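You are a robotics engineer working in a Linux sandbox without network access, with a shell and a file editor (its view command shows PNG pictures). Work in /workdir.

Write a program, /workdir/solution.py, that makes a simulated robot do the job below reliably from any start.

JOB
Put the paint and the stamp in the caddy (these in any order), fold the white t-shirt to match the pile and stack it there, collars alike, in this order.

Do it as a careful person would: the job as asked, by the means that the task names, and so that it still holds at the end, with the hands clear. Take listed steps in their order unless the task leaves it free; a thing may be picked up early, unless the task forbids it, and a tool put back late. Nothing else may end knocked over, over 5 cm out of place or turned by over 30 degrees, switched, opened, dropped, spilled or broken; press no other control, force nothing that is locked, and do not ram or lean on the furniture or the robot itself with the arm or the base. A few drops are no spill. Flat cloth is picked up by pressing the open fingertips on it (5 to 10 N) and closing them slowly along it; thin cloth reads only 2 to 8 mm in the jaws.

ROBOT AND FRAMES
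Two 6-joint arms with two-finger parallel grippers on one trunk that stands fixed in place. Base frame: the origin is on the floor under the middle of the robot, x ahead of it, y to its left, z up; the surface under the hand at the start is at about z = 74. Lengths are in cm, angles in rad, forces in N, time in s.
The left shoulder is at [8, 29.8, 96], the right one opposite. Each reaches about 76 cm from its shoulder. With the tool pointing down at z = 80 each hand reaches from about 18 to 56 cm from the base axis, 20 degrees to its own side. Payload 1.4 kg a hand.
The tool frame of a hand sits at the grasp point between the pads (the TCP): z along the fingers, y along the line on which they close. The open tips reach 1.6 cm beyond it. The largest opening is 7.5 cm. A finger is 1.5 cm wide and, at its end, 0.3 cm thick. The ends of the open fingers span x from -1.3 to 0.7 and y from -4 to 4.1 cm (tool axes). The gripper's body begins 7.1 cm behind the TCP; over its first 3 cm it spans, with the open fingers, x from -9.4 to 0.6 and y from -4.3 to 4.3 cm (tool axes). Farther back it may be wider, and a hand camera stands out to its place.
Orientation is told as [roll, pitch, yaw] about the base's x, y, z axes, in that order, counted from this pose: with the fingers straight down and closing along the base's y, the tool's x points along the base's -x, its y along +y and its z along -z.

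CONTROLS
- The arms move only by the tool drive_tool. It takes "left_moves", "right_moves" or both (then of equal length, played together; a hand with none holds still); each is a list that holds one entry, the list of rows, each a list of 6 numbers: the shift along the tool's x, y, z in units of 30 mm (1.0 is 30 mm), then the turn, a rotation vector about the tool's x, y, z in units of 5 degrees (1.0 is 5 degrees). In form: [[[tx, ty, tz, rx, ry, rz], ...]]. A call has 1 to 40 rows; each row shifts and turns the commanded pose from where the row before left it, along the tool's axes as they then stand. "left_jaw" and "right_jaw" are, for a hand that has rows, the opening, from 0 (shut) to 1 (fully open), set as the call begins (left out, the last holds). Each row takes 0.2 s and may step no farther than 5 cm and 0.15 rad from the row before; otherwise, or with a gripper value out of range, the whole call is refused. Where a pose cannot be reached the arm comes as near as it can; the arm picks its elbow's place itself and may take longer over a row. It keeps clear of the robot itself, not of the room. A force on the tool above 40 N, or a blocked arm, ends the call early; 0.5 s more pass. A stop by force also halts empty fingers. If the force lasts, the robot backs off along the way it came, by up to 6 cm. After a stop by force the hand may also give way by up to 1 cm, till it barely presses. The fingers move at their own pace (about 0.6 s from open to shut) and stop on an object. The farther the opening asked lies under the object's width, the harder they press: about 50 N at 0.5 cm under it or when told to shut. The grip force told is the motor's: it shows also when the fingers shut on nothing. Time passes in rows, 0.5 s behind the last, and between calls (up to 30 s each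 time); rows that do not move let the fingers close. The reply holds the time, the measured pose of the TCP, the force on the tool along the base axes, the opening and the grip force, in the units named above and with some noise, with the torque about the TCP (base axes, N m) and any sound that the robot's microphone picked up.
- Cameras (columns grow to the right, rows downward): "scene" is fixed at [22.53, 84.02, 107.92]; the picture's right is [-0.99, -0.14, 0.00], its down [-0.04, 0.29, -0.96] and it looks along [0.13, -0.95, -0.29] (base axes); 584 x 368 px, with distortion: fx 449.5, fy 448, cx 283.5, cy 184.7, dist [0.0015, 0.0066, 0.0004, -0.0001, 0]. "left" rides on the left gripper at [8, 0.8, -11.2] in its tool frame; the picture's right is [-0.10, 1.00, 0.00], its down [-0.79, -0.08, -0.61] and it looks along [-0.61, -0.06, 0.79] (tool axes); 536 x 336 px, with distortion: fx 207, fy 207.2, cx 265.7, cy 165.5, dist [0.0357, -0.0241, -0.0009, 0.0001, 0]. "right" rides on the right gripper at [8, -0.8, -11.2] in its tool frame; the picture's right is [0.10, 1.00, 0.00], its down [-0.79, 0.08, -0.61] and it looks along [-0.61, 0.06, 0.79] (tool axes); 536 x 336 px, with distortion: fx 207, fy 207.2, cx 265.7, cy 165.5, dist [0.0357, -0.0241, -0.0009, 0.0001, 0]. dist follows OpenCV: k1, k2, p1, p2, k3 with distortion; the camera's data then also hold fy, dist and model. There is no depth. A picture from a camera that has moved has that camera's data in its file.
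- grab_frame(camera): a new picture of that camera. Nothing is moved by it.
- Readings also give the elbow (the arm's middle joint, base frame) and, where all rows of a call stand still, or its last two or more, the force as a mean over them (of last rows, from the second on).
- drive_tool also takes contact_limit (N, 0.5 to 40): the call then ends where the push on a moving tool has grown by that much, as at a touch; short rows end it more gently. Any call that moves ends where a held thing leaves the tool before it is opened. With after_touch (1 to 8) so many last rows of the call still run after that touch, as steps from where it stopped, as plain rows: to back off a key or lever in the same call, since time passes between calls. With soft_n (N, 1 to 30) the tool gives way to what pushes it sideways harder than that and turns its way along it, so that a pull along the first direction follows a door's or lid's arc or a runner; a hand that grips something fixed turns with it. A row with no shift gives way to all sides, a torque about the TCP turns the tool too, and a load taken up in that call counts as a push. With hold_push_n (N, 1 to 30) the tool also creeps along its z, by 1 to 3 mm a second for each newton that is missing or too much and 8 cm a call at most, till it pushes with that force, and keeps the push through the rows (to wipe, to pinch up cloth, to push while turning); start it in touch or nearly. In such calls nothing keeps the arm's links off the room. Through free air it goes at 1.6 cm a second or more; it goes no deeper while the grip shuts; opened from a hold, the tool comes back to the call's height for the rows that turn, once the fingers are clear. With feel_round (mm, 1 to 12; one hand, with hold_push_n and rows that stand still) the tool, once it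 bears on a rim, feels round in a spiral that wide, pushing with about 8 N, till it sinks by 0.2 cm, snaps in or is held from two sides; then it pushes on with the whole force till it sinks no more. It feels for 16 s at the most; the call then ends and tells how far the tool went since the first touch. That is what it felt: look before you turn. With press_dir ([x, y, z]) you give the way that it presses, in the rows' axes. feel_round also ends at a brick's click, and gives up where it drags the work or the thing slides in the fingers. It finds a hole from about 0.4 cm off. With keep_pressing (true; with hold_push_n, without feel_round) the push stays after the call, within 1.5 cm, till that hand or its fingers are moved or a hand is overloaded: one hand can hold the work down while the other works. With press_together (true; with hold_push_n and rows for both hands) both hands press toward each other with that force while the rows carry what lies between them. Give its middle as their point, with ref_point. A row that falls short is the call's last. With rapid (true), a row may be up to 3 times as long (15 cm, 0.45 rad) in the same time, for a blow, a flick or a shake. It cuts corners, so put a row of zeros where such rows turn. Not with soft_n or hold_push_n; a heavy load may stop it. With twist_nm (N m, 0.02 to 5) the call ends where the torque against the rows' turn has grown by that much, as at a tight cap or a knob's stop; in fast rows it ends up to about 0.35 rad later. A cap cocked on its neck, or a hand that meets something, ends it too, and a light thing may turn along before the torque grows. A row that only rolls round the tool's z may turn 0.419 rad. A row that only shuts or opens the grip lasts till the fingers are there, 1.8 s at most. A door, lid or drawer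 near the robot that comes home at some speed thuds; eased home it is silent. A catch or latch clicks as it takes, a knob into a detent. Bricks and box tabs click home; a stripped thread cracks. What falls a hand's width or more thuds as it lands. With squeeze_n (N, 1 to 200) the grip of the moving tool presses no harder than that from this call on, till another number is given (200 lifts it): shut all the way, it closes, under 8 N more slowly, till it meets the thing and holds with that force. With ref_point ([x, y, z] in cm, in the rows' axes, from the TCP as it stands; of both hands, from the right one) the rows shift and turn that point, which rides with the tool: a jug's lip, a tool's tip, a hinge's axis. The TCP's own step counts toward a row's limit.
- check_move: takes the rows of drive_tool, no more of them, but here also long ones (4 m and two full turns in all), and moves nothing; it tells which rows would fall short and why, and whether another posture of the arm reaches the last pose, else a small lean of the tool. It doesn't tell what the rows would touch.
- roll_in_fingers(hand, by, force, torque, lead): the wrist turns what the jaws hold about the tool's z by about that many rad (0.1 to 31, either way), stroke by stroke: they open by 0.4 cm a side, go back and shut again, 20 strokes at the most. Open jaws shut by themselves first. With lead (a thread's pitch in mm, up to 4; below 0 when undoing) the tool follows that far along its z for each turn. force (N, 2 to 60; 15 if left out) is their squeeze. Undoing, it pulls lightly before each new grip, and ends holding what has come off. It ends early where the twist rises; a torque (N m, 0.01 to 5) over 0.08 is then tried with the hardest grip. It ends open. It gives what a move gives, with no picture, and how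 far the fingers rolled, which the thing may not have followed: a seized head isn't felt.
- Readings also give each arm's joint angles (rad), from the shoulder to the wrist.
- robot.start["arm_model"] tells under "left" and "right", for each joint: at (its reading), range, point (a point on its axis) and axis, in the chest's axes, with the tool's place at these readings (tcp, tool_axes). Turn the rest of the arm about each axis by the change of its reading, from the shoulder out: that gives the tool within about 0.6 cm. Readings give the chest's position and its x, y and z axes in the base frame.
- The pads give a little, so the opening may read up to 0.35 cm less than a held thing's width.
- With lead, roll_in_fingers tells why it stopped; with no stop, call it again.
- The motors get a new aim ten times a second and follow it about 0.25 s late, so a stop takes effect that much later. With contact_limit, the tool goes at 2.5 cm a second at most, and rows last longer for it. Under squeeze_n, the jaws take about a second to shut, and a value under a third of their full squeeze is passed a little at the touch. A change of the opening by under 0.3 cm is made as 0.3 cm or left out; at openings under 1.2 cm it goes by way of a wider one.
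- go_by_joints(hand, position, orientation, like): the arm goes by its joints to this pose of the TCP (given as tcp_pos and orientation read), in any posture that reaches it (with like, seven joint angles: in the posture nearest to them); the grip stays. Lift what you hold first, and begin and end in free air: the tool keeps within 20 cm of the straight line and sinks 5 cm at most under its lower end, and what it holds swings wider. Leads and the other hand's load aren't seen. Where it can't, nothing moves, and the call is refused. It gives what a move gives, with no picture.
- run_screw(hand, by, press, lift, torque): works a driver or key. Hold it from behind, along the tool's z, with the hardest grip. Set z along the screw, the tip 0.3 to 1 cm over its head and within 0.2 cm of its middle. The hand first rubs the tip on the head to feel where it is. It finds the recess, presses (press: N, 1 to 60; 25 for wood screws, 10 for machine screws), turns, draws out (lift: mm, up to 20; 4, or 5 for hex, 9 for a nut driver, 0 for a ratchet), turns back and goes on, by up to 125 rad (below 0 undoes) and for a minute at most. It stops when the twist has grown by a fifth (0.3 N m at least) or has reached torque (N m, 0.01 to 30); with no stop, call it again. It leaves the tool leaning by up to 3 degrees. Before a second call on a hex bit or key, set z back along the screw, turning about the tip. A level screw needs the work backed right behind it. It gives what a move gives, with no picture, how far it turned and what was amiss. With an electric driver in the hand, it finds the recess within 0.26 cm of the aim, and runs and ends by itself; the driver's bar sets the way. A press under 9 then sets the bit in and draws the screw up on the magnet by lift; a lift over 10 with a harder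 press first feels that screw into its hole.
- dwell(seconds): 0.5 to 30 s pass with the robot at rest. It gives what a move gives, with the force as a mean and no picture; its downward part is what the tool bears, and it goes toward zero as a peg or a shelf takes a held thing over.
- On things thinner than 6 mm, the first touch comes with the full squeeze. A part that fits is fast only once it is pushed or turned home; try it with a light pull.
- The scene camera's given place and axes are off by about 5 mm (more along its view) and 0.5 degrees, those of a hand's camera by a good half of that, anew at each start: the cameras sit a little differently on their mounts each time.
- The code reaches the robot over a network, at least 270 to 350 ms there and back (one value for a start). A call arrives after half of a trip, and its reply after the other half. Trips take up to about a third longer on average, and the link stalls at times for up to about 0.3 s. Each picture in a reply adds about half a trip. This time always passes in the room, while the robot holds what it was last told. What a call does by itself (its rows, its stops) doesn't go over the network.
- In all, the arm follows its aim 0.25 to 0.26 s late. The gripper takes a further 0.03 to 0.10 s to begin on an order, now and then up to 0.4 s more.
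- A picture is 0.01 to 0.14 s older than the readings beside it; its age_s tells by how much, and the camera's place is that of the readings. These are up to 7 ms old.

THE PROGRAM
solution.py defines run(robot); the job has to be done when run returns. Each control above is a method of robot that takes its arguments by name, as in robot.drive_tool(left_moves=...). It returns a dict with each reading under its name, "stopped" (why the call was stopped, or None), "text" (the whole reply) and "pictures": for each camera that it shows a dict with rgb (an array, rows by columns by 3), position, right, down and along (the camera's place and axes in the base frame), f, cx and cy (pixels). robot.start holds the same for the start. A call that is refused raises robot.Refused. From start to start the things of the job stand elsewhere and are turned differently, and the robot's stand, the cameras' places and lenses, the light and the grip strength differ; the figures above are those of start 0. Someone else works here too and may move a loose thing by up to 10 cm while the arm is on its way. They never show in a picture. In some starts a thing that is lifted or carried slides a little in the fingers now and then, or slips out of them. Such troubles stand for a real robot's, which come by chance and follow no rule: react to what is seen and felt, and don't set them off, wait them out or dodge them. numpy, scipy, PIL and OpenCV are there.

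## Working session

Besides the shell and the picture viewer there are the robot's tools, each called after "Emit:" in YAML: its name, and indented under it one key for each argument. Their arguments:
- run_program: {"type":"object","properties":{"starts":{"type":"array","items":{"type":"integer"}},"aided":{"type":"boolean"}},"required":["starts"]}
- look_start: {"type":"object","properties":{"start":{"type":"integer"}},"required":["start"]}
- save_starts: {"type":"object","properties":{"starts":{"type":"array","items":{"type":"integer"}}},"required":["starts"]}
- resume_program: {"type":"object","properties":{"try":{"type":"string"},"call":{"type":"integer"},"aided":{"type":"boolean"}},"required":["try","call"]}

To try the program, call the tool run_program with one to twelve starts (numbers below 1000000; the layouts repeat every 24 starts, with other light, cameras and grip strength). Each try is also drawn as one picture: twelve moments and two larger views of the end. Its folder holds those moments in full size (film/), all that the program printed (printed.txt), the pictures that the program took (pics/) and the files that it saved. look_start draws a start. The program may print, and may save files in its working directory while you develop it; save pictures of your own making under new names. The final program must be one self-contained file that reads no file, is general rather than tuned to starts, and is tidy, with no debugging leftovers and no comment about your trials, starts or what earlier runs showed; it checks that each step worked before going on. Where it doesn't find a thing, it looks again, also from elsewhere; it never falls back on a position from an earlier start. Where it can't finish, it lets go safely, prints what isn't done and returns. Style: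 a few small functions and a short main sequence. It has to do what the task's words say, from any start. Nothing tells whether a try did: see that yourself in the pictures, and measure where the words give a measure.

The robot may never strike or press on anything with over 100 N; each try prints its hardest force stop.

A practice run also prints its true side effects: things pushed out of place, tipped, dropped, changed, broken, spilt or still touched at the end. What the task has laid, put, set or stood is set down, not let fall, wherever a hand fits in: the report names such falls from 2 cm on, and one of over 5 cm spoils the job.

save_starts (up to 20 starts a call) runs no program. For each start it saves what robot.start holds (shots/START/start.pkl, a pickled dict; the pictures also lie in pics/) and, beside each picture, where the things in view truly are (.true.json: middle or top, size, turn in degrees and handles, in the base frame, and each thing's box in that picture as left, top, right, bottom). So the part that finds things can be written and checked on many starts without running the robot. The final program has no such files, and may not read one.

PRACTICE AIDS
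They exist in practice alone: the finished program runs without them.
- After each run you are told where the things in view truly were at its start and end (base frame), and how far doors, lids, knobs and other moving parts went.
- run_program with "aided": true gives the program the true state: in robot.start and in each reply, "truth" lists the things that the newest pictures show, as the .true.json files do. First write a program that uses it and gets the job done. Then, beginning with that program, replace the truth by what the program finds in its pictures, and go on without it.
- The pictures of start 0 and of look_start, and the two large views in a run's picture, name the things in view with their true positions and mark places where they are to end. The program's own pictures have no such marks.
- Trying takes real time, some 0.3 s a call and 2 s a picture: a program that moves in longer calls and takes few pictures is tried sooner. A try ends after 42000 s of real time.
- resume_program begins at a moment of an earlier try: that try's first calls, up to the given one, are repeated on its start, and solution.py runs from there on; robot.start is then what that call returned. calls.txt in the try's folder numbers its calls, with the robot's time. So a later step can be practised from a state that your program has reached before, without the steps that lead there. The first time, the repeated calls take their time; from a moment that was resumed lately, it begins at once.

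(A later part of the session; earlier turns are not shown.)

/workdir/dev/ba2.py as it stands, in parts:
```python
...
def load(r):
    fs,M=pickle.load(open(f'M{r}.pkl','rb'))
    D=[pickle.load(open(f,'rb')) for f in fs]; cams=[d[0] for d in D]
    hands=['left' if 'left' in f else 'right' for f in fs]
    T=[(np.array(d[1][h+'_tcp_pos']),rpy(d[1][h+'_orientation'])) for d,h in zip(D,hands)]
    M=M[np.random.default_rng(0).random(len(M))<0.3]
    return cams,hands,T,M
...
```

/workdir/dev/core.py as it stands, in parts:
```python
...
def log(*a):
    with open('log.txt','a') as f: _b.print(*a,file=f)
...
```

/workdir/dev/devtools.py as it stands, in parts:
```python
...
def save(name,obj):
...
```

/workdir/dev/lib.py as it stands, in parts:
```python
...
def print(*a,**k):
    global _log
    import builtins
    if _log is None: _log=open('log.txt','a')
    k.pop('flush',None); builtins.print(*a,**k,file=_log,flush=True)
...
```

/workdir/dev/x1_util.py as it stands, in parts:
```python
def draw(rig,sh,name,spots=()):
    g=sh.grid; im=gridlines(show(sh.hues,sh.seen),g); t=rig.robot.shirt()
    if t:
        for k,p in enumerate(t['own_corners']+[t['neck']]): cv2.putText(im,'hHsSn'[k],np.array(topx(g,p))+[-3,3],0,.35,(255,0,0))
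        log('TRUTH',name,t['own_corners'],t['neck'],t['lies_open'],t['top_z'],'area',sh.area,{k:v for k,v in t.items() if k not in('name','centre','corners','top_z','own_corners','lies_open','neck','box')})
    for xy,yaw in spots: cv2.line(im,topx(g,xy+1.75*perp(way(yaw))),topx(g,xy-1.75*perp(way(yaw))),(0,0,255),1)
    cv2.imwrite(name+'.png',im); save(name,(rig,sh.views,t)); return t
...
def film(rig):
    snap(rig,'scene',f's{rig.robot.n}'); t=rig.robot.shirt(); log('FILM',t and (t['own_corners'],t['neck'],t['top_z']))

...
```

```bash
cd /workdir/dev; cat p6_stow.py p7_cloth.py p8_shirt.py
```

```text
# ---------------------------------------------------------------- the paint and the stamp

def look_at(rig, xy, twists=(-0.6, 0.6)):
    """Pictures of a place from above, taken by the nearer hand."""
    hand, views = nearer(xy), []
    for twist in twists:
        pose = vantage(rig, hand, xy, twist=twist)
        if pose is not None:
            rig.travel({hand: pose, other(hand): parked(other(hand))}, jaws={hand: 7.5})
            views.append(rig.look(hand))
    return views


def locate(rig, kind, near=None):
    """Look for a thing near a place, then all over the table, and note it as an obstacle."""
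    for attempt in range(4):
        if near is None:
            thing = find(tour(rig), kind, rig.table)
        else:
            thing = find(look_at(rig, near, (-0.6, 0.6) if attempt % 2 == 0 else (-1.3, 0, 1.3)), kind, rig.table)
            if thing and thing.misfit < 0.6 and np.linalg.norm(thing.xy - near) < (5 if attempt < 2 else 15):
                return rig.note(thing)
        near = thing.xy if thing else None
    raise Failed(f"the {kind.name} was not found")


def take_stock(rig):
    """Calibrate the arms and find what is on the table."""
    views = survey(rig)
    rig.table = Table(views)
    for kind in (CADDY, STAMP, PAINT, PILE):
        thing = find(views, kind, rig.table)
        if thing and thing.misfit < 0.6 and kind is not PILE:
            rig.note(thing)
        else:
            locate(rig, kind, thing and thing.xy)
    rig.heap = largest_white(rig, views)[::20]
    rig.shirt = rig.heap.mean(0)


def margin_in(caddy, thing):
    """How far a thing stays from the caddy's walls, on their inside."""
    posts = thing.posts()
    return ([6.0, 3.8] - np.abs(caddy.site.local(posts[:, :2])) - posts[:, 2:3]).min()


def berth(caddy, thing, stowed):
    """The thing as it is to end in the caddy: clear of the walls and of what is there, the low stamp at the near end."""
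    def worth(goal):
        gaps = [np.linalg.norm(a[:2] - b[:2]) - a[2] - b[2] for a in goal.posts() for t in stowed for b in t.posts()]
        return min([margin_in(caddy, goal), 1.2] + [0.5 * gap for gap in gaps]) + 0.02 * (goal.xy - caddy.xy) @ end

    base = BASE[nearer(caddy.xy)][:2]
    end = caddy.site.ahead * np.sign(caddy.site.ahead @ (base - caddy.xy if thing.kind is STAMP else caddy.xy - base))
    yaw = caddy.yaw + np.pi * (np.cos(caddy.yaw - thing.yaw) < 0)
    spots = [caddy.xy + a * way(yaw) + b * perp(way(yaw)) for a in np.arange(-3.6, 3.7, 0.3) for b in np.arange(-1.5, 1.6, 0.5)]
    return max((Thing(thing.kind, [*xy, yaw], thing.lying) for xy in spots), key=worth)


def holds_for(rig, thing, goal):
    """The hand, and its poses at the thing and at its goal, that leave the most room."""
    height = thing.kind.radius + 0.3 if thing.lying else 4.7
    plans = []
    for hand in HANDS:
        for tilt in np.arange(0, 0.85, 0.14):
            def worth(xy, yaw):
                poses = [(at(xy, height + lift), attitude(yaw, tilt)) for lift in (0.4, 7)]
                return min(0.15, *[rig.room(hand, pose, 5.5) for pose in poses]) - 0.02 * abs(wrap(yaw - azimuth(hand, xy)))

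            if thing.lying:
                yaws = max([(thing.yaw + k, goal.yaw + k) for k in (0, np.pi)],
                           key=lambda pair: min(worth(thing.xy, pair[0]), worth(goal.xy, pair[1])))
            else:
                yaws = [max(azimuth(hand, t.xy) + np.arange(-1.5, 1.6, 0.5), key=lambda yaw: worth(t.xy, yaw))
                        for t in (thing, goal)]
            room = min(worth(thing.xy, yaws[0]), worth(goal.xy, yaws[1]))
            plans.append((room - 0.05 * tilt, hand, height, tilt, yaws))
    return max(plans, key=lambda plan: plan[0])[1:]


def carry(rig, hand, thing, goal, height, tilt, yaws):
    """Take a held thing to above its goal, no higher than what stands in the way asks for."""
    posts = np.vstack(list(rig.obstacles.values()))
    ends = [wrap(yaw - azimuth(hand, t.xy)) + azimuth(hand, t.xy) for yaw, t in zip(yaws, (thing, goal))]
    poses = []
    for share in np.linspace(0, 1, 2 + int(np.linalg.norm(goal.xy - thing.xy) / 3)):
        xy, R = thing.xy + share * (goal.xy - thing.xy), attitude(ends[0] + share * (ends[1] - ends[0]), tilt)
        near = np.linalg.norm(posts[:, :2] - xy, axis=1) - posts[:, 2] < 10
        poses.append((at(xy, height + 1.8 + posts[near, 3].max(initial=0)), R))
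    return rig.move({hand: poses}, step=3.5)


def pick_up(rig, hand, thing, height, R):
    """Look once more from just above a thing and take it; false if it has moved or isn't held."""
    rig.travel({hand: (at(thing.xy, 13), R), other(hand): parked(other(hand))}, jaws={hand: 7.5})
    seen = find([rig.look(hand)], thing.kind, rig.table)
    if not seen or np.linalg.norm(seen.xy - thing.xy) > 2 or seen.misfit > 0.6:
        return False
    xy = (thing.xy + seen.xy) / 2
    grasp = at(xy, height), R
    if not rig.move({hand: [(at(xy, 13), R), grasp]}, step=2, jaws={hand: 6.2}):
        return False
    rig.settle({hand: grasp}, 0.4)
    rig.grip({hand: 0}, rows=6, squeeze_n=16)
    return 1.0 < rig.opening(hand) < 4.3


def gone(view, caddy):
    """Whether a picture shows bare table where the caddy should stand."""
    points = np.array([[at(caddy.site(a, b), 2) for a in np.linspace(-5.5, 5.5, 12) for b in np.linspace(-3.3, 3.3, 8)]])
    in_sight = view.sample(view.clear, points) > 0.99
    return (in_sight & bare(view.sample(view.hues(), points))).sum() > 0.12 * in_sight.sum() + 2


def set_down(rig, hand, xy, height, R):
    """Lower a held thing till it stands; false if it lands on something higher."""
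    rig.settle({hand: (at(xy, rig.pose(hand)[0][2] - TABLE), R)}, 0.3)
    rig.move({hand: [(at(xy, height + 1.5), R)]}, step=1.5)
    rig.move({hand: [(at(xy, height - 0.1), R)]}, step=0.6, pressing=True)
    return rig.pose(hand)[0][2] < TABLE + height + 2


def put_in_caddy(rig, thing, caddy, stowed):
    """One go at taking a thing to the caddy; if it can't be set down in it, it goes back to where it stood."""
    goal = berth(caddy, thing, stowed)
    with rig.ignoring(thing.kind.name, "caddy"):
        hand, height, tilt, yaws = holds_for(rig, thing, goal)
    with rig.ignoring(thing.kind.name):
        held = pick_up(rig, hand, thing, height, attitude(yaws[0], tilt))
        width = rig.opening(hand)
        if held:
            arrived = carry(rig, hand, thing, goal, height, tilt, yaws) and not gone(rig.look(hand), caddy)
            if rig.opening(hand) > 1.0 and not (arrived and set_down(rig, hand, goal.xy, height, attitude(yaws[1], tilt))):
                carry(rig, hand, Thing(thing.kind, [*rig.pose(hand)[0][:2], 0]), thing, height, tilt, yaws[::-1])
                set_down(rig, hand, thing.xy, height - 0.4, attitude(yaws[0], tilt))
    rig.grip({hand: min(width + 1.6, 7.5)}, squeeze_n=200)
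    p, R = rig.pose(hand)
    rig.move({hand: [(at(p, 13.5), R)]}, step=2.5)
    return p[:2]


def stow(rig):
    """Put the stamp and the paint in the caddy, and see that they are in it."""
    for _ in range(10):
        caddy = rig.things[CADDY]
        stowed = [rig.things[k] for k in (STAMP, PAINT) if margin_in(caddy, rig.things[k]) > -1.5]
        waiting = [rig.things[k] for k in (STAMP, PAINT) if rig.things[k] not in stowed]
        if not waiting:
            return
        locate(rig, waiting[0].kind, put_in_caddy(rig, waiting[0], caddy, stowed))
        locate(rig, CADDY, caddy.xy)
    raise Failed("the paint and the stamp are not both in the caddy")


# ---------------------------------------------------------------- handling cloth

STIFFNESS = np.array([9000.0, 9000.0, 3000.0])


def tips_at(xy, height, R):
    """The pose that has the lowest point of the shut fingertips at a height over a place."""
    return at(xy, height + 0.8 * abs(R[2, 0])) - R @ [-0.3, 0, TIP], R


def tips(rig, hand):
    p, R = rig.pose(hand)
    return p + R @ [-0.3, 0, TIP] - (TABLE + 0.8 * abs(R[2, 0])) * UP


def ground(rig, xy):
    """The height of what lies under a place: the pile or the table."""
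    return PILE.height * (np.abs(rig.things[PILE].site.local(xy)) < [11.3, 9.3]).all()


def pressed(hand, pose, force):
    """The aim at which the soft joints push straight down with a force at a read pose."""
    q = joints(hand, *pose)[0]
    links, R = chain(hand, q)
    levers = (pose[0] - links[:3])[:, :2] @ way(q[0])
    bent, bent_axes = chain(hand, q + np.r_[0, force * levers / STIFFNESS, 0, 0])
    return pose[0] + bent[-1] - links[-1], bent_axes @ R.T @ pose[1]


def pinch_options(rig, hand, xy, yaw, leeway, wished=None):
    """Cost and pose of pinches with level fingertips at a yaw or, less gladly, its opposite, give or take a leeway."""
    options = []
    for off, back in product(np.linspace(-leeway, leeway, 1 + 2 * int(leeway / 0.24)), (0, np.pi)):
        twist = abs(wrap(yaw + back + off - azimuth(hand, xy)))
        options += [(0.01 * twist + 0.04 * (back + abs(off) + (abs(tilt - 0.3) if wished is None else 2 * abs(tilt - wished))),
                     tips_at(xy, ground(rig, xy) + 2, attitude(yaw + back + off, tilt)))
                    for tilt in np.arange(-0.48, 0.85, 0.12) if twist < 2.2]
    return options


def plan_corners(rig, corners):
    """For each hand's corner (place, heading) the place and tool axes of the best pinch; and the room that they leave."""
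    poses, room = choose(rig, {h: pinch_options(rig, h, xy, easier_yaw(h, xy, xy, yaw, 0)[0], 1.0)
                               for h, (xy, yaw) in corners.items()}, 4.0)
    return {h: (xy, poses[h][1]) for h, (xy, yaw) in corners.items()}, room


def plan_line(rig, places, goals, yaw, tilts=(None, None)):
    """The same for a line with a place for each hand, with the wrists set for carrying it to goals."""
    turned = bearing_of(goals) - bearing_of(places)
    poses, room = choose(rig, {h: pinch_options(rig, h, places[h], easier_yaw(h, places[h], goals[h], yaw, turned)[0], 0.3, tilt)
                               for h, tilt in zip(HANDS, tilts)}, 4.5)
    return {h: (xy, poses[h][1]) for h, xy in places.items()}, room


def grips_of(spots):
    """The tool axes of two pinches, in the frame of the line between them."""
    return {h: turn(-UP * bearing_of({g: xy for g, (xy, _) in spots.items()})) @ R for h, (_, R) in spots.items()}


def bearing_of(places):
    """The heading of the line from the right hand's place to the left one's, counted from straight across."""
    line = places["left"] - places["right"]
    return np.arctan2(-line[..., 0], line[..., 1])


def easier_yaw(hand, start, end, yaw, turned):
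    """Of a yaw and its opposite, the one that twists a wrist less on a way along which it is turned; and how much."""
    change = turned - azimuth(hand, end) + azimuth(hand, start)
    midway = wrap(2 * (yaw - azimuth(hand, start)) + change) / 2
    return azimuth(hand, start) + midway - change / 2, abs(midway) + abs(change) / 2


def expect(rig, places, within):
    for hand, place in places.items():
        if np.linalg.norm(tips(rig, hand) - place) > within:
            raise Missed(f"the {hand} hand fell short")


def press_on(rig, spots, width, force=6.0):
    """Set open fingertips down; spots hold a place and tool axes for each hand."""
    def poses(height):
        return {h: tips_at(xy, ground(rig, xy) + height, R) for h, (xy, R) in spots.items()}

    idle = {h: parked(h) for h in HANDS if h not in spots and not holding(rig, h)}
    rig.travel(poses(3.5) | idle, jaws={h: width for h in spots})
    expect(rig, {h: [*xy, ground(rig, xy) + 3.5] for h, (xy, R) in spots.items()}, 2.5)
    rig.move({h: [pose] for h, pose in poses(2).items()}, step=2.5)
    touch = {h: rig.as_read(h, pose) for h, pose in poses(0).items()}
    rig.drive({h: [between(rig.aim[h], p, 0.5), p] + [pressed(h, p, force * k / 3) for k in (1, 2, 3)]
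               for h, p in touch.items()}, pressing=True)


def pinch(rig, spots, width=3.5):
    """Press open fingertips on cloth, shut them and lift a little; a hand that comes up empty presses again, harder."""
    for force in (6.0, 9.0):
        press_on(rig, spots, width, force)
        rig.grip({h: 0 for h in spots}, rows=1)
        rig.move({h: [tips_at(xy, ground(rig, xy) + 2.5, R)] for h, (xy, R) in spots.items()}, step=1.2,
                 jaws={h: 0 for h in spots})
        spots = {h: spot for h, spot in spots.items() if not holding(rig, h)}
        if not spots:
            return
    raise Missed("a pinch is empty")


def holding(rig, hand):
    return 0.05 < rig.opening(hand) < 2.0


def span(rig):
    return np.linalg.norm(tips(rig, "left") - tips(rig, "right"))


def twist_of(hand, pose):
    """How far a tool is turned about its own axis from its arm's heading."""
    across = perp(way(azimuth(hand, pose[0]))) @ (pose[1] @ DOWN)[:2]
    return float(np.arctan2(across[0], across[1]))


def carrying_options(hand, point, twist, lean):
    """Cost and pose of ways to have the fingertips at a point (x, y, height), leaning outward as wished."""
    bearing = azimuth(hand, point)
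    return [(0.03 * abs(tilt - lean) + 0.15 * abs(roll),
             tips_at(point, point[2], turn(np.r_[way(bearing), 0] * roll) @ attitude(bearing + twist, tilt, bearing)))
            for tilt in np.arange(-0.6, 1.9, 0.1) for roll in (0, -0.3, 0.3)]


def kept_options(hand, points, grips):
    """The same for one of two hands that should keep their grips as they are against the line between them."""
    point, R = points[hand], turn(UP * bearing_of(points)) @ grips[hand]
    twist = twist_of(hand, (point, R))
    R = turn(UP * (np.clip(twist, -1.8, 1.8) - twist)) @ R
    return [(0.1 * abs(tilt) + 0.05 * abs(roll),
             tips_at(point, point[2], turn(roll * unit(np.cross(R[:, 1], UP))) @ R @ turn([0, tilt, 0])))
            for tilt in np.linspace(-1.2, 1.2, 17) for roll in np.linspace(-1.2, 1.2, 17)]


def sweep(rig, paths, yaws=None, lean=0.3, grips=None, step=3.5, within=5.0, **options):
    """Carry what the hands hold along paths of (x, y, height), in step, turning them to some yaws or keeping their grips."""
    paths = {h: np.vstack([tips(rig, h), path]) for h, path in paths.items()}
    lengths = np.max([np.linalg.norm(np.diff(path, axis=0), axis=1) for path in paths.values()], 0)
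    marks = np.r_[0, np.cumsum(lengths)]
    first = {h: twist_of(h, rig.pose(h)) for h in paths}
    last = {h: np.clip(wrap(yaws[h] - azimuth(h, paths[h][-1])) if yaws else first[h], -1.8, 1.8) for h in paths}
    stops = []
    for s in np.concatenate([np.linspace(a, b, 2 + int((b - a) / 12))[1:] for a, b in zip(marks, marks[1:])]):
        points = {h: np.array([np.interp(s, marks, c) for c in path.T]) for h, path in paths.items()}
        twists = {h: first[h] + s / marks[-1] * (last[h] - first[h]) for h in paths}
        stops.append(choose(rig, {h: kept_options(h, points, grips) if grips else carrying_options(h, points[h], twists[h], lean)
                                  for h in paths}, 2.0)[0])
    rig.move({h: [poses[h] for poses in stops] for h in paths}, step=step, swing=0.14, **options)
    expect(rig, {h: path[-1] for h, path in paths.items()}, within)
    if not all(holding(rig, h) for h in paths):
        raise Missed("the cloth has slipped out")


def lay(rig, site, half, path, yaws=None, **options):
    """Carry the line of cloth between the hands till it lies across a site, and along a path of (ahead, height) there."""
    now = {h: tips(rig, h) for h in HANDS}
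    first, turned = bearing_of(now), bearing_of(site.ends(0, half)) - bearing_of(now)
    start, goal = (now["left"] + now["right"]) / 2, np.r_[site(path[0][0], 0), path[0][1]]
    stops = []
    for share in np.linspace(0, 1, 2 + int(max(abs(turned) / 0.4, np.linalg.norm(goal - start) / 15)))[1:]:
        middle = start + [share, share, share ** 0.5 if goal[2] > start[2] else share] * (goal - start)
        width = span(rig) / 2 + share ** 0.5 * (abs(half) - span(rig) / 2)
        stops.append((Site(middle[:2], first + share * turned).ends(0, width), middle[2]))
    stops += [(site.ends(ahead, half), height) for ahead, height in path[1:]]
    yaws = yaws or {h: twist_of(h, rig.pose(h)) + azimuth(h, now[h]) + turned for h in HANDS}
    sweep(rig, {h: [(*places[h], height) for places, height in stops] for h in HANDS}, yaws, pressing=True, **options)


def let_go(rig, hands, width=3.5):
    rig.grip({h: width for h in hands}, rows=1, squeeze_n=200)
    rig.move({h: [rig.raised(h, rig.pose(h), min(rig.pose(h)[0][2] + rise, TABLE + 50)) for rise in (2, 8)] for h in hands})


# ---------------------------------------------------------------- seeing the shirt

class Sight:
    """The shirt from above."""

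    def __init__(self, rig, views, near, height=0.5):
        reach = 19 if height > PILE.height else 42
        self.views, self.grid = views, Grid(np.array(near[:2]) - reach, np.array(near[:2]) + reach, 0.25)
        self.hues, self.seen = from_above(views, self.grid, height)
        inside = rig.table.grid.value(rig.table.inside, self.grid.xy)
        self.on_table = inside > 0.3
        cloth = white(self.hues) & (self.seen > 0) & self.on_table
        # The floor is as pale as the shirt, and a strip of it may show inside the table's edge.
        cloth &= (inside > 2) | self.grid.opened(cloth, 1.25)
        plain = largest(self.grid.closed(self.grid.opened(cloth, 0.5), 0.75))
        dotted = self.grid.opened(self.grid.closed(cloth & convex(plain), 1.25), 1.0)
        self.mask = ndimage.binary_fill_holes(largest(plain | dotted))
        self.cells = self.grid.xy[self.mask]
        self.area = len(self.cells) * self.grid.cell ** 2
        self.middle = self.cells.mean(0) if self.area else np.array(near[:2])

    def blind_spot(self):
        """The middle of the largest patch on or beside the shirt that no picture shows well."""
        blind = (self.grid.distance(self.mask) < 2) & (self.seen < 0.011) & self.on_table & (self.grid.xy[..., 0] > 18)
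        blind = largest(blind)
        return self.grid.xy[blind].mean(0) if blind.sum() * self.grid.cell ** 2 > 3 else None

    def hull(self):
        return cv2.approxPolyDP(cv2.convexHull(self.cells.astype(np.float32)), 1.8, True)[:, 0].astype(float)

    def outline(self):
        """Places all round the edge, about 1 cm apart."""
        edge = cv2.findContours(self.mask.astype(np.uint8), cv2.RETR_EXTERNAL, cv2.CHAIN_APPROX_NONE)[0][0]
        return self.grid.place(edge[::4, 0, ::-1])

    def corner(self, direction, inset=1.9):
        """Where to pinch the corner that sticks out farthest in a direction, and the heading in which it points."""
        if not self.area:
            raise Missed("no cloth where it was expected")
        far = self.cells @ direction
        tip = self.cells[(far > far.max() - 0.3) & (np.linalg.norm(self.cells - self.cells[np.argmax(far)], axis=1) < 3)].mean(0)
        outward = unit(tip - self.cells[np.linalg.norm(self.cells - tip, axis=1) < 4.5].mean(0))
        return tip - inset * outward, heading(outward)

    def sharpness(self, xy, radius=5.0):
        """The share of the surroundings of a place that isn't cloth."""
        return 1 - (np.linalg.norm(self.cells - xy, axis=1) < radius).sum() * (self.grid.cell / radius) ** 2 / np.pi

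    def emblem(self):
        """The middle of the print on the chest; None if it doesn't show."""
        spots = printed(self.grid, self.hues, self.mask)
        return spots.mean(0) if len(spots) * self.grid.cell ** 2 > 5 else None

    def extent(self, site, aside):
        """From where to where ahead the shirt reaches, along a line that runs to the side of a site."""
        ahead, beside = site.local(self.cells).T
        ahead = ahead[abs(beside - aside) < 0.6]
        return (ahead.min(), ahead.max()) if len(ahead) else (0.0, 0.0)

    def sides(self, site, levels):
        """The same across a site, at some distances ahead."""
        return np.array([self.extent(Site(site.origin, site.angle + np.pi / 2), -ahead) for ahead in levels])


def see_shirt(rig, near, height=0.5):
    """Take pictures until the whole shirt has been seen."""
    views, spot = [], near
    for twist in (0.0, 0.0, 0.7, -0.7, 0.0, 1.2, -1.2):
        hand = nearer(spot)
        pose = vantage(rig, hand, spot, 36, twist)
        if pose is not None:
            rig.travel({hand: pose, other(hand): parked(other(hand))}, jaws={hand: 7.5})
            views.append(rig.look(hand))
        sight = Sight(rig, views, near, height)
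        spot = sight.blind_spot()
        if spot is None:
            break
    return sight


def find_shirt(rig):
    """See the shirt where it was left, or else look for it all over the table."""
    for _ in range(3):
        near, sight = rig.shirt, see_shirt(rig, rig.shirt)
        rig.shirt = sight.middle if sight.area > 120 else largest_white(rig, tour(rig)).mean(0)
        if sight.area > 120 and np.linalg.norm(sight.middle - near) < 16:
            return sight
    raise Failed("the shirt was not found")


def largest_white(rig, views):
    """The places of the table that the largest white thing covers."""
    grid = rig.table.grid
    hues, seen = from_above(views, grid, 2)
    cells = grid.xy[largest(grid.opened(white(hues) & (seen > 0) & (rig.table.inside > 1), 1.5))]
    if not len(cells):
        raise Failed("the shirt was not found")
    return cells


def body_of(sight):
    """The likeliest frame at the middle of the hem that faces the collar, and its flaw: under 1 if the shirt lies open."""
    hull, levels, found = sight.hull(), np.arange(7, 20, 2.0), [(None, np.inf)]
    for site in [Site((a + b) / 2, heading(perp(b - a))) for a, b in zip(hull, np.roll(hull, -1, 0)) if np.linalg.norm(b - a) > 16]:
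        for _ in range(3):
            site = Site(site(np.median([sight.extent(site, b)[0] for b in range(-9, 10, 3)]), 0), site.angle)
            slope, offset = np.polyfit(levels, sight.sides(site, levels).mean(1), 1)
            site = Site(site(0, offset), site.angle + np.arctan(slope))
        widths, sleeves = np.diff(sight.sides(site, levels)), np.abs(sight.sides(site, range(22, 44))).max(0)
        hems, tops = np.transpose([sight.extent(site, b) for b in (-8, -4, 0, 4, 8)])
        flaws = np.abs(widths - 31).max() / 2.5, np.ptp(hems) / 2.5, (31.5 - tops.min()) / 2.5, (20 - sleeves.min()) / 3
        found.append((site, max(flaws)))
    return min(found, key=lambda option: option[1])


def loose_corners(sight):
    """For a shirt that lies folded once: the corner that is likely a sleeve, the apex, and 1 if the first is the left one
    as seen from the hem, else -1.  None for a heap."""
    hull = sight.hull()
    a, b = max(zip(hull, np.roll(hull, -1, 0)), key=lambda side: np.linalg.norm(side[1] - side[0]))
    base = Site((a + b) / 2, heading(perp(b - a)))
    tops, ends = ({side: sight.corner(unit(side * base.aside + lead * base.ahead)) for side in (1, -1)} for lead in (1.7, 0.25))
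    hem = max(ends, key=lambda side: base.local(tops[side][0])[0] + 10 * sight.sharpness(ends[side][0], 14))
    if np.linalg.norm(b - a) > 34 and base.local(tops[hem][0])[0] > 14 and np.linalg.norm(tops[hem][0] - ends[-hem][0]) > 20:
        return ends[-hem], tops[hem], -hem
    return None
```

```bash
cd /workdir; ls -la dev/old/v041 dev/old/v040; find runs -type f | wc -l; du -sh runs; for d in runs/041_* runs/040_*; do echo $d $(find $d -type f | wc -l); done; find runs -type f | sed 's/.*\.//' | sort | uniq -c; ls dev | tail -n +80 | tr '\n' ' '; cat dev/devtools.py
```

```text
dev/old/v040:
total 8
drwxr-xr-x  2 agent agent 4096 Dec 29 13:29 .
drwxr-xr-x 11 agent agent 4096 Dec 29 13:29 ..

dev/old/v041:
total 8
drwxr-xr-x  2 agent agent 4096 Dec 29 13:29 .
drwxr-xr-x 11 agent agent 4096 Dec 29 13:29 ..
8388
5.9G	runs
runs/041_start312 0
runs/041_start313 0
runs/041_start314 0
runs/041_start315 0
runs/041_start316 0
runs/041_start317 0
runs/041_start318 0
runs/041_start319 0
runs/041_start320 0
runs/041_start321 0
runs/041_start322 0
runs/041_start323 0
runs/040_start170 0
runs/040_start171 0
runs/040_start173 0
runs/040_start174 0
runs/040_start175 0
runs/040_start178 0
runs/040_start180 0
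runs/040_start182 0
runs/040_start186 0
runs/040_start188 0
runs/040_start189 0
runs/040_start190 0
   6722 pkl
   1102 png
    148 py
    416 txt
sl.py states.pkl t1.py t10.py t11.py t12.py t13.py t14.py t15.py t16.py t17.py t18.py t19.py t2.py t20.py t21.py t22.py t23.py t24.py t25.py t26.py t27.py t28.py t29.py t3.py t30.py t31.py t32.py t33.py t34.py t35.py t36.py t37.py t38.py t39.py t4.py t40.py t41.py t5.py t6.py t7.py t8.py t9.py tex.py top.png top.py true_poses.pkl v.png v1.png v2.png x0_begin.py x1_util.py x2_fold.py 

# ---- development only
import time as _time, pickle as _pickle, builtins as _b, os as _os
np.set_printoptions(precision=2, suppress=True, linewidth=200)
def log(*a):
    with open('log.txt','a') as f: _b.print(*a,file=f)
class Spy:
    def __init__(s,robot):
        s._r=robot; s.start=robot.start; s.Refused=robot.Refused; s.n=0; s.t0=_time.time(); s.truth=robot.start.get('truth'); s.rig=None; s.tag=''; s.piles=[]; s.last=None
    def __getattr__(s,name):
        def f(**kw):
            r=getattr(s._r,name)(**kw); s.n+=1
            if r.get('truth'):
                s.truth=r['truth']; s.piles=[t for t in s.truth if 'yellow' in t['name'] and t['centre'][2]>76] or s.piles; s.last=next((t for t in s.truth if t['name'].startswith('white')),s.last)
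            if 'left_tcp_pos' in r:
                hs=[h for h in HANDS if h+'_moves' in kw] or HANDS
                extra=[l[:170] for l in r['text'].split('\n') if not l.startswith(('left_','right_','t:','chest','left joints','right joints'))]
                def P(h):
                    R=Rotation.from_euler('xyz',r[h+'_orientation']).as_matrix()@DOWN
                    return corrected(h,(np.array(r[h+'_tcp_pos']),R),s.rig.error[h])[0] if s.rig else 0
                import inspect
                who='/'.join(fr.function for fr in inspect.stack(0)[1:7][::-1] if fr.function not in('drive','run','<module>','f','_run_code','_run_module_as_main'))
                log(f"#{s.n} t={r['t']} w={_time.time()-s.t0:.0f} {who[-40:]}",*[f"| {h[0]} {P(h)} F{r[h+'_force']} o{r[h+'_opening']} g{r[h+'_gripper_force']}" for h in hs],*extra)
            return r
        return f
    def shirt(s):
        return s.last
def _strip(o):
    import copy
    return o
def save(name,obj):
    class P(_pickle.Pickler):
        def persistent_id(s,o):
            return 'robot' if isinstance(o,Spy) else 'K'+next(k for k in('PAINT','STAMP','CADDY','PILE','STACK') if globals()[k] is o) if isinstance(o,Kind) else None
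        def reducer_override(s,o):
            if type(o).__module__==Rig.__module__ and not isinstance(o,type) and hasattr(o,'__dict__') and type(o).__name__ in globals():
                d=dict(o.__dict__)
                if isinstance(o,View):
                    for k in('shade','rgb','clear','known_hues'): d.pop(k)
                if isinstance(o,Rig): d['now']={k:v for k,v in d['now'].items() if k!='pictures'}; d.pop('dev',None)
                if isinstance(o,Grid): d['shape']=d.pop('xy').shape[:2]
                if isinstance(o,Table): d['inside']=d['inside'].astype('f2')
                return (dict,(),None,None,iter(list(d.items())+[('__cls__',type(o).__name__)]))
            return NotImplemented
    try:
        with open(name+'.pkl','wb') as f: P(f).dump(obj)
    except Exception as e: log('SAVE FAILED',name,repr(e)[:200])
def load(path,robot=None):
    class U(_pickle.Unpickler):
        def persistent_load(s,pid): return robot if pid=='robot' else globals()[pid[1:]]
    memo={}; views=[]
    def fix(o):
        if id(o) in memo: return memo[id(o)]
        if isinstance(o,dict) and '__cls__' in o:
            c=globals()[o['__cls__']]; n=c.__new__(c); memo[id(o)]=n
            n.__dict__.update({k:fix(v) for k,v in o.items() if k!='__cls__'})
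            if c is View: views.append(n)
            if c is Grid and 'shape' in o: n.xy=n.low+n.cell*np.stack(np.meshgrid(*map(np.arange,n.shape),indexing='ij'),-1)
            if c is Table: n.inside=n.inside.astype(float)
            return n
        if isinstance(o,dict): return {k:fix(v) for k,v in o.items()}
        if isinstance(o,(list,tuple)): return type(o)(fix(v) for v in o)
        return o
    raw=U(open(path,'rb')).load(); out=fix(raw)
    for v in views:
        rgb=np.asarray(v.lens['rgb'],np.float32)+4; v.shade=np.log(rgb.mean(2)); v.rgb=cv2.GaussianBlur(rgb,(0,0),0.8); v.clear=v.unhidden(); v.known_hues=None
    return out
def show(hues,seen=None):
    """hue raster -> BGR picture with x up, y left"""
    r,b,l=np.moveaxis(hues,-1,0); c=np.stack([b+0.1,0*r,r+0.36],-1); c=np.exp(c-c.max(-1,keepdims=True)+l[...,None]+5.2)
    im=np.clip(c*1.15,0,255).astype('u1')
    if seen is not None: im[seen<=0]=0
    return np.ascontiguousarray(im[::-1,::-1])
def topx(grid,xy):
    i,j=(np.asarray(xy)[:2]-grid.low)/grid.cell; H,W=grid.xy.shape[:2]
    return int(round(W-1-j)),int(round(H-1-i))
def gridlines(im,grid,step=10):
    hi=grid.xy[-1,-1]
    for x in np.arange(np.ceil(grid.low[0]/step)*step,hi[0],step):
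        for y in np.arange(np.ceil(grid.low[1]/step)*step,hi[1],step):
            cv2.circle(im,topx(grid,(x,y)),1,(0,0,0),-1)
        cv2.putText(im,f'{x:.0f}',(0,topx(grid,(x,0))[1]+4),0,.35,(0,255,0))
    for y in np.arange(np.ceil(grid.low[1]/step)*step,hi[1],step): cv2.putText(im,f'{y:.0f}',(topx(grid,(0,y))[0]-8,im.shape[0]-3),0,.35,(0,255,0))
    return im
def snap(rig,cam,name):
    cv2.imwrite(name+'.png',rig.robot.grab_frame(camera=cam)['pictures'][cam]['rgb'][:,:,::-1])

_look=Rig.look
def _look2(rig,hand):
    v=_look(rig,hand); _os.makedirs('v',exist_ok=True); save(f'v/{rig.robot.n:03d}',v); return v
Rig.look=_look2
```

```bash
cd /workdir; cat > dev/final.sh <<'E'
#!/bin/bash
cd /workdir/dev; cat p?_*.py | grep -v '#DEV' > ../solution.py; python3 -m py_compile ../solution.py && wc -l ../solution.py
python3 -m pyflakes ../solution.py 2>/dev/null; awk 'length>135{print FILENAME": "FNR" long "length}' ../solution.py; grep -n "log(\|draw(\|film(\|save(\|truth" ../solution.py
E
chmod +x dev/final.sh; cp dev/p?_*.py solution.py dev/old/v041/; sync
for d in runs/*; do n=$(find $d -type f | wc -l); l=$( [ -f $d/log.txt ] && wc -l < $d/log.txt ); echo -n "$(basename $d):$n:$l  "; done; echo; ls dev/old/*; cat dev/dry2.py; cat dev/x0_begin.py dev/x1_util.py | head -80
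```

```text
004_start0:4:  005_start0:28:  006_start0:30:  006_start12:30:  006_start18:30:  006_start20:30:  007_start0:69:36  007_start1:69:36  007_start17:69:36  007_start18:69:36  007_start19:69:36  007_start4:69:36  008_start0:7:102  008_start19:7:87  008_start21:7:86  008_start22:7:71  008_start3:7:104  008_start5:7:102  008_start7:7:87  009_start0:7:49  009_start1:7:111  009_start12:7:69  009_start17:7:89  009_start18:7:70  009_start19:7:89  009_start21:7:89  009_start22:7:89  009_start3:7:90  009_start4:7:90  009_start5:7:90  009_start7:7:95  010_start112:15:70  010_start136:15:89  010_start16:15:87  010_start160:15:72  010_start184:11:65  010_start40:15:89  010_start64:15:81  010_start88:15:82  011_start112:5:  011_start136:5:  011_start16:4:  011_start160:5:  011_start184:5:  011_start40:4:  011_start64:5:  011_start88:5:  012_start112:58:100  012_start136:58:101  012_start16:49:71  012_start160:57:118  012_start40:42:59  012_start64:42:59  012_start88:49:80  013_start112:121:256  013_start136:123:256  013_start16:136:281  013_start160:63:123  013_start184:87:182  013_start208:126:256  013_start232:119:251  013_start256:102:233  013_start280:122:243  013_start40:105:225  013_start64:176:319  013_start88:136:303  014_start280:4:  015_start232:4:  016_start280:6:9  017_start280:33:70  018_start232:5:4  019_start112:5:  019_start136:5:  019_start160:5:  019_start40:5:  019_start64:5:  019_start88:5:  020_start112:5:  020_start136:5:  020_start160:5:  020_start40:5:  020_start64:5:  020_start88:5:  021_start232:5:3  022_start232:31:70  023_start232:32:69  024_start232:15:41  025_start119:30:32  025_start143:30:34  025_start23:32:38  025_start47:30:34  025_start71:30:34  025_start95:30:34  026_start232:21:56  027_start232:12:26  028_start232:12:26  029_start232:13:31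  030_start232:13:31  031_start26:25:43  031_start27:25:47  031_start30:25:33  031_start32:25:27  031_start33:25:35  031_start34:25:33  031_start35:25:39  031_start37:25:38  031_start38:25:35  031_start39:25:33  031_start44:25:35  031_start46:25:40  032_start26:126:368  032_start27:44:62  032_start30:178:625  032_start32:44:62  032_start33:44:62  032_start34:44:63  032_start35:225:497  032_start37:44:61  032_start38:203:644  032_start39:125:328  032_start44:194:663  032_start46:181:580  033_start39:15:24  034_start39:24:51  035_start48:168:403  035_start49:161:450  035_start51:87:129  035_start52:170:415  035_start53:123:353  035_start55:138:380  035_start56:116:314  035_start57:179:421  035_start58:171:531  035_start60:135:370  035_start61:217:578  035_start65:312:791  036_start72:118:300  036_start73:133:325  036_start75:159:391  036_start76:123:290  036_start77:124:313  036_start79:185:396  036_start80:116:305  036_start81:120:317  036_start84:110:283  036_start85:134:302  036_start89:107:305  036_start94:119:320  037_start102:0:  037_start103:0:  037_start106:0:  037_start107:0:  037_start110:0:  037_start111:0:  037_start114:0:  037_start115:0:  037_start116:0:  037_start117:0:  037_start167:0:  037_start98:0:  038_start120:0:  038_start121:0:  038_start123:0:  038_start124:0:  038_start125:0:  038_start127:0:  038_start128:0:  038_start129:0:  038_start132:0:  038_start133:0:  038_start137:0:  038_start142:0:  039_start146:0:  039_start147:0:  039_start149:0:  039_start151:0:  039_start152:0:  039_start153:0:  039_start155:0:  039_start156:0:  039_start157:0:  039_start162:0:  039_start165:0:  039_start166:0:  040_start170:0:  040_start171:0:  040_start173:0:  040_start174:0:  040_start175:0:  040_start178:0:  040_start180:0:  040_start182:0:  040_start186:0:  040_start188:0: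  040_start189:0:  040_start190:0:  041_start312:0:  041_start313:0:  041_start314:0:  041_start315:0:  041_start316:0:  041_start317:0:  041_start318:0:  041_start319:0:  041_start320:0:  041_start321:0:  041_start322:0:  041_start323:0:  
dev/old/p1_geom.py
dev/old/p2_vision.py
dev/old/p3_rig.py
dev/old/p4_survey.py
dev/old/p5_things.py
dev/old/p6_stow.py
dev/old/p7_cloth.py
dev/old/p8_plan.py
dev/old/p8_shirt.py
dev/old/p9_plan.py
dev/old/plank.py
dev/old/scenes14.pkl

dev/old/v032:
p1_geom.py
p2_vision.py
p3_rig.py
p4_survey.py
p5_things.py
p6_stow.py
p7_cloth.py
p8_shirt.py
p9_plan.py
pa_move.py
pb_fold.py
pc_main.py

dev/old/v035:
p1_geom.py
p2_vision.py
p3_rig.py
p4_survey.py
p5_things.py
p6_stow.py
p7_cloth.py
p8_shirt.py
p9_plan.py
pa_move.py
pb_fold.py
pc_main.py

dev/old/v036:
p1_geom.py
p2_vision.py
p3_rig.py
p4_survey.py
p5_things.py
p6_stow.py
p7_cloth.py
p8_shirt.py
p9_plan.py
pa_move.py
pb_fold.py
pc_main.py

dev/old/v037:

dev/old/v037b:

dev/old/v038:

dev/old/v039:

dev/old/v040:

dev/old/v041:
p1_geom.py
p2_vision.py
p3_rig.py
p4_survey.py
p5_things.py
p6_stow.py
p7_cloth.py
p8_shirt.py
p9_plan.py
pa_move.py
pb_fold.py
pc_main.py
solution.py
"""dry run of the whole sequence: python3 dry2.py layout"""
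import sys,os,numpy as np,time,glob
os.makedirs('/tmp/dry_start0',exist_ok=True); os.chdir('/tmp/dry_start0'); open('log.txt','w')
sys.path.insert(0,'/workdir'); import solution as S
from scipy.spatial.transform import Rotation
ld=lambda p:S.load('/workdir/runs/'+p+'.pkl')
rig,views,t=ld('035_start65/o302'); sc,heap=S.load('/workdir/dev/scenes.pkl')[int(sys.argv[1])]
class Fake:
    Refused=RuntimeError
    def __init__(s): s.start=dict(rig.now); s.now=dict(rig.now)
    def grab_frame(s,camera): return {'pictures':{camera:views[-1].lens}}
    def dwell(s,seconds): return s.now|{"text":""}
    def drive_tool(s,**k):
        n=dict(s.now); n['text']=''; n['stopped']=None
        for h in S.HANDS:
            if h+'_moves' in k:
                p=np.array(n[h+'_tcp_pos'],float); R=Rotation.from_euler('xyz',n[h+'_orientation']).as_matrix()@S.DOWN
                for r in k[h+'_moves'][0]:
                    r=np.array(r); assert np.linalg.norm(r[:3])*3<=5 and np.linalg.norm(r[3:])*np.radians(5)<=.15,r
                    p=p+R@r[:3]*3; R=R@Rotation.from_rotvec(r[3:]*5,degrees=True).as_matrix(); n['t']=round(n['t']+.2/len([g for g in S.HANDS if g+'_moves' in k]),1)
                    if S.joints(h,p,R)[1]<-0.01: n['text']='OUT OF RANGE'
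                n[h+'_tcp_pos']=list(p); n[h+'_orientation']=list(Rotation.from_matrix(R@S.DOWN).as_euler('xyz'))
            if h+'_jaw' in k: n[h+'_opening']=max(0.3,7.5*k[h+'_jaw'])
        s.now=n; return n
rig.robot=S.Spy(Fake()); rig.robot.rig=rig; rig.things={}; rig.obstacles={}; rig.aim={h:rig.read(h) for h in S.HANDS}; rig.cuffs=None; rig.heap=heap[::20]; rig.table=sc.table
for th in sc.things.values(): rig.note(th)
c=rig.things[S.CADDY]; st=rig.note(S.berth(c,S.Thing(S.STAMP,[0,0,0]),[])); rig.note(S.berth(c,S.Thing(S.PAINT,[0,0,0]),[st]))
S.Rig.look=lambda s,h:views[-1]
def sg(p,h=.5): r,v,t=ld(p); return S.Sight(r,v,t['centre'],h)
lies=[sg('035_start'+p) for p in '65/o130 65/o178 61/o285 61/o474 65/o302'.split()]+[sg('036_start85/o322')]
halves=[sg('035_start'+p,1.0) for p in('61/h332','65/h318')]; packet=sg(glob.glob('/workdir/runs/035_start65/k*.pkl')[0][14:-4],6.2)
def cyc(L): L.append(L.pop(0)); return L[-1]
def see(rig,near,height=0.5):
    s=cyc(halves) if height==1.0 else packet if height>2 else cyc(lies); rig.shirt=s.middle; return s
S.see_shirt=see; S.find_shirt=lambda rig:see(rig,0)
def loc(rig,kind,near=None): return rig.note(S.Thing(kind,[*near,rig.things[kind].yaw]))
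S.locate=loc; S.see_caddy=lambda rig,e:rig.note(e); S.see_again=lambda rig,e:rig.note(e); S.take_stock=S.stow=lambda rig:None
S.Rig_=S.Rig; S.Rig=lambda robot:rig; S.Spy_=S.Spy
fl=S.fold_line; N2=[]
def fl2(sight,plan,lee):
    keep=plan.crease; plan.crease=S.Site(sight.middle-[10,0],np.pi); ok=fl(sight,plan,lee); S.log('fold_line',ok); plan.crease=keep
    N2.append(1); return plan.line(keep) if len(N2)>1 else None
S.fold_line=fl2; S.save=lambda *a:None; S.follow=lambda rig,face,e:rig.note(S.Thing(S.STACK,[*e.origin,e.angle])); S.covering=(lambda c:lambda rig,s:c(rig,s) if len(N) else np.zeros((200,2)))(S.covering)
ln=S.lies_neatly; N=[False,True]; S.lies_neatly=lambda rig,sp:(ln(rig,sp),N.pop(0))[1]
t0=time.time()
try: S.run(rig.robot._r)
finally: print(time.time()-t0)

def variant(): return int(_os.getcwd().split('start')[-1])//24

def draw(rig,sh,name,spots=()):
    g=sh.grid; im=gridlines(show(sh.hues,sh.seen),g); t=rig.robot.shirt()
    if t:
        for k,p in enumerate(t['own_corners']+[t['neck']]): cv2.putText(im,'hHsSn'[k],np.array(topx(g,p))+[-3,3],0,.35,(255,0,0))
        log('TRUTH',name,t['own_corners'],t['neck'],t['lies_open'],t['top_z'],'area',sh.area,{k:v for k,v in t.items() if k not in('name','centre','corners','top_z','own_corners','lies_open','neck','box')})
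    for xy,yaw in spots: cv2.line(im,topx(g,xy+1.75*perp(way(yaw))),topx(g,xy-1.75*perp(way(yaw))),(0,0,255),1)
    cv2.imwrite(name+'.png',im); save(name,(rig,sh.views,t)); return t
def named(t): return {k:np.array(p[:2]) for k,p in zip('hHsSn',t['own_corners']+[t['neck']])}
def resumed(robot,path):
    robot=Spy(robot); rig,views,t=load('/workdir/runs/'+path+'.pkl',robot); robot.rig=rig; robot.last=t
    rig.now=robot.start; rig.aim={h:rig.read(h) for h in HANDS}
    if not hasattr(rig,'mounts'): rig.mounts={'left':np.array([8,.8,-11.2]),'right':np.array([8,-.8,-11.2])}
    return rig,views,t
def queue():
    import json
    q=json.load(open('/workdir/dev/queue.json'))
    if 'dry' not in _os.getcwd(): json.dump(q[1:],open('/workdir/dev/queue.json','w'))
    log('PARAMS',q[0]); return q[0]
def film(rig):
    snap(rig,'scene',f's{rig.robot.n}'); t=rig.robot.shirt(); log('FILM',t and (t['own_corners'],t['neck'],t['top_z']))

def in_time(rig,need=0):
    if _time.time()-rig.robot.t0+need>LIMIT: raise Failed('out of wall time')
LIMIT=10000
```

```bash
cd /workdir; python3 - <<'E'
import json,glob
for s in range(24):
    seen={}
    for f in glob.glob(f'shots/{s}/**/*.true.json',recursive=True):
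        d=json.load(open(f))
        for t in (d if isinstance(d,list) else d.get('things',[])):
            if 'yellow' in t['name']: seen[t['name']]=(t.get('centre'),t.get('yaw'))
    print(s,seen)
E
```

```text
0 {'folded yellow t-shirt': ([45.6, -32.9, 75.0], -71.0)}
1 {}
2 {}
3 {'folded yellow t-shirt': ([6.4, -55.2, 75.0], -160.0)}
4 {'folded yellow t-shirt': ([53.5, -40.1, 75.0], -59.0)}
5 {'folded yellow t-shirt': ([8.0, -51.3, 75.0], -131.0)}
6 {}
7 {'folded yellow t-shirt': ([19.4, -48.4, 75.0], -152.0)}
8 {}
9 {}
10 {'folded yellow t-shirt': ([35.3, -43.9, 75.0], -85.0)}
11 {}
12 {'folded yellow t-shirt': ([39.3, -27.4, 75.0], -113.0)}
13 {}
14 {}
15 {}
16 {}
17 {'folded yellow t-shirt': ([46.9, -42.9, 75.0], -62.0)}
18 {'folded yellow t-shirt': ([47.8, -21.6, 75.0], -109.0)}
19 {'folded yellow t-shirt': ([47.9, -20.0, 75.0], -75.0)}
20 {'folded yellow t-shirt': ([29.7, -35.5, 75.0], -88.0)}
21 {'folded yellow t-shirt': ([11.3, -64.2, 75.0], -130.0)}
22 {'folded yellow t-shirt': ([16.6, -57.8, 75.0], -131.0)}
23 {'folded yellow t-shirt': ([45.5, -45.2, 75.0], -95.0)}
```

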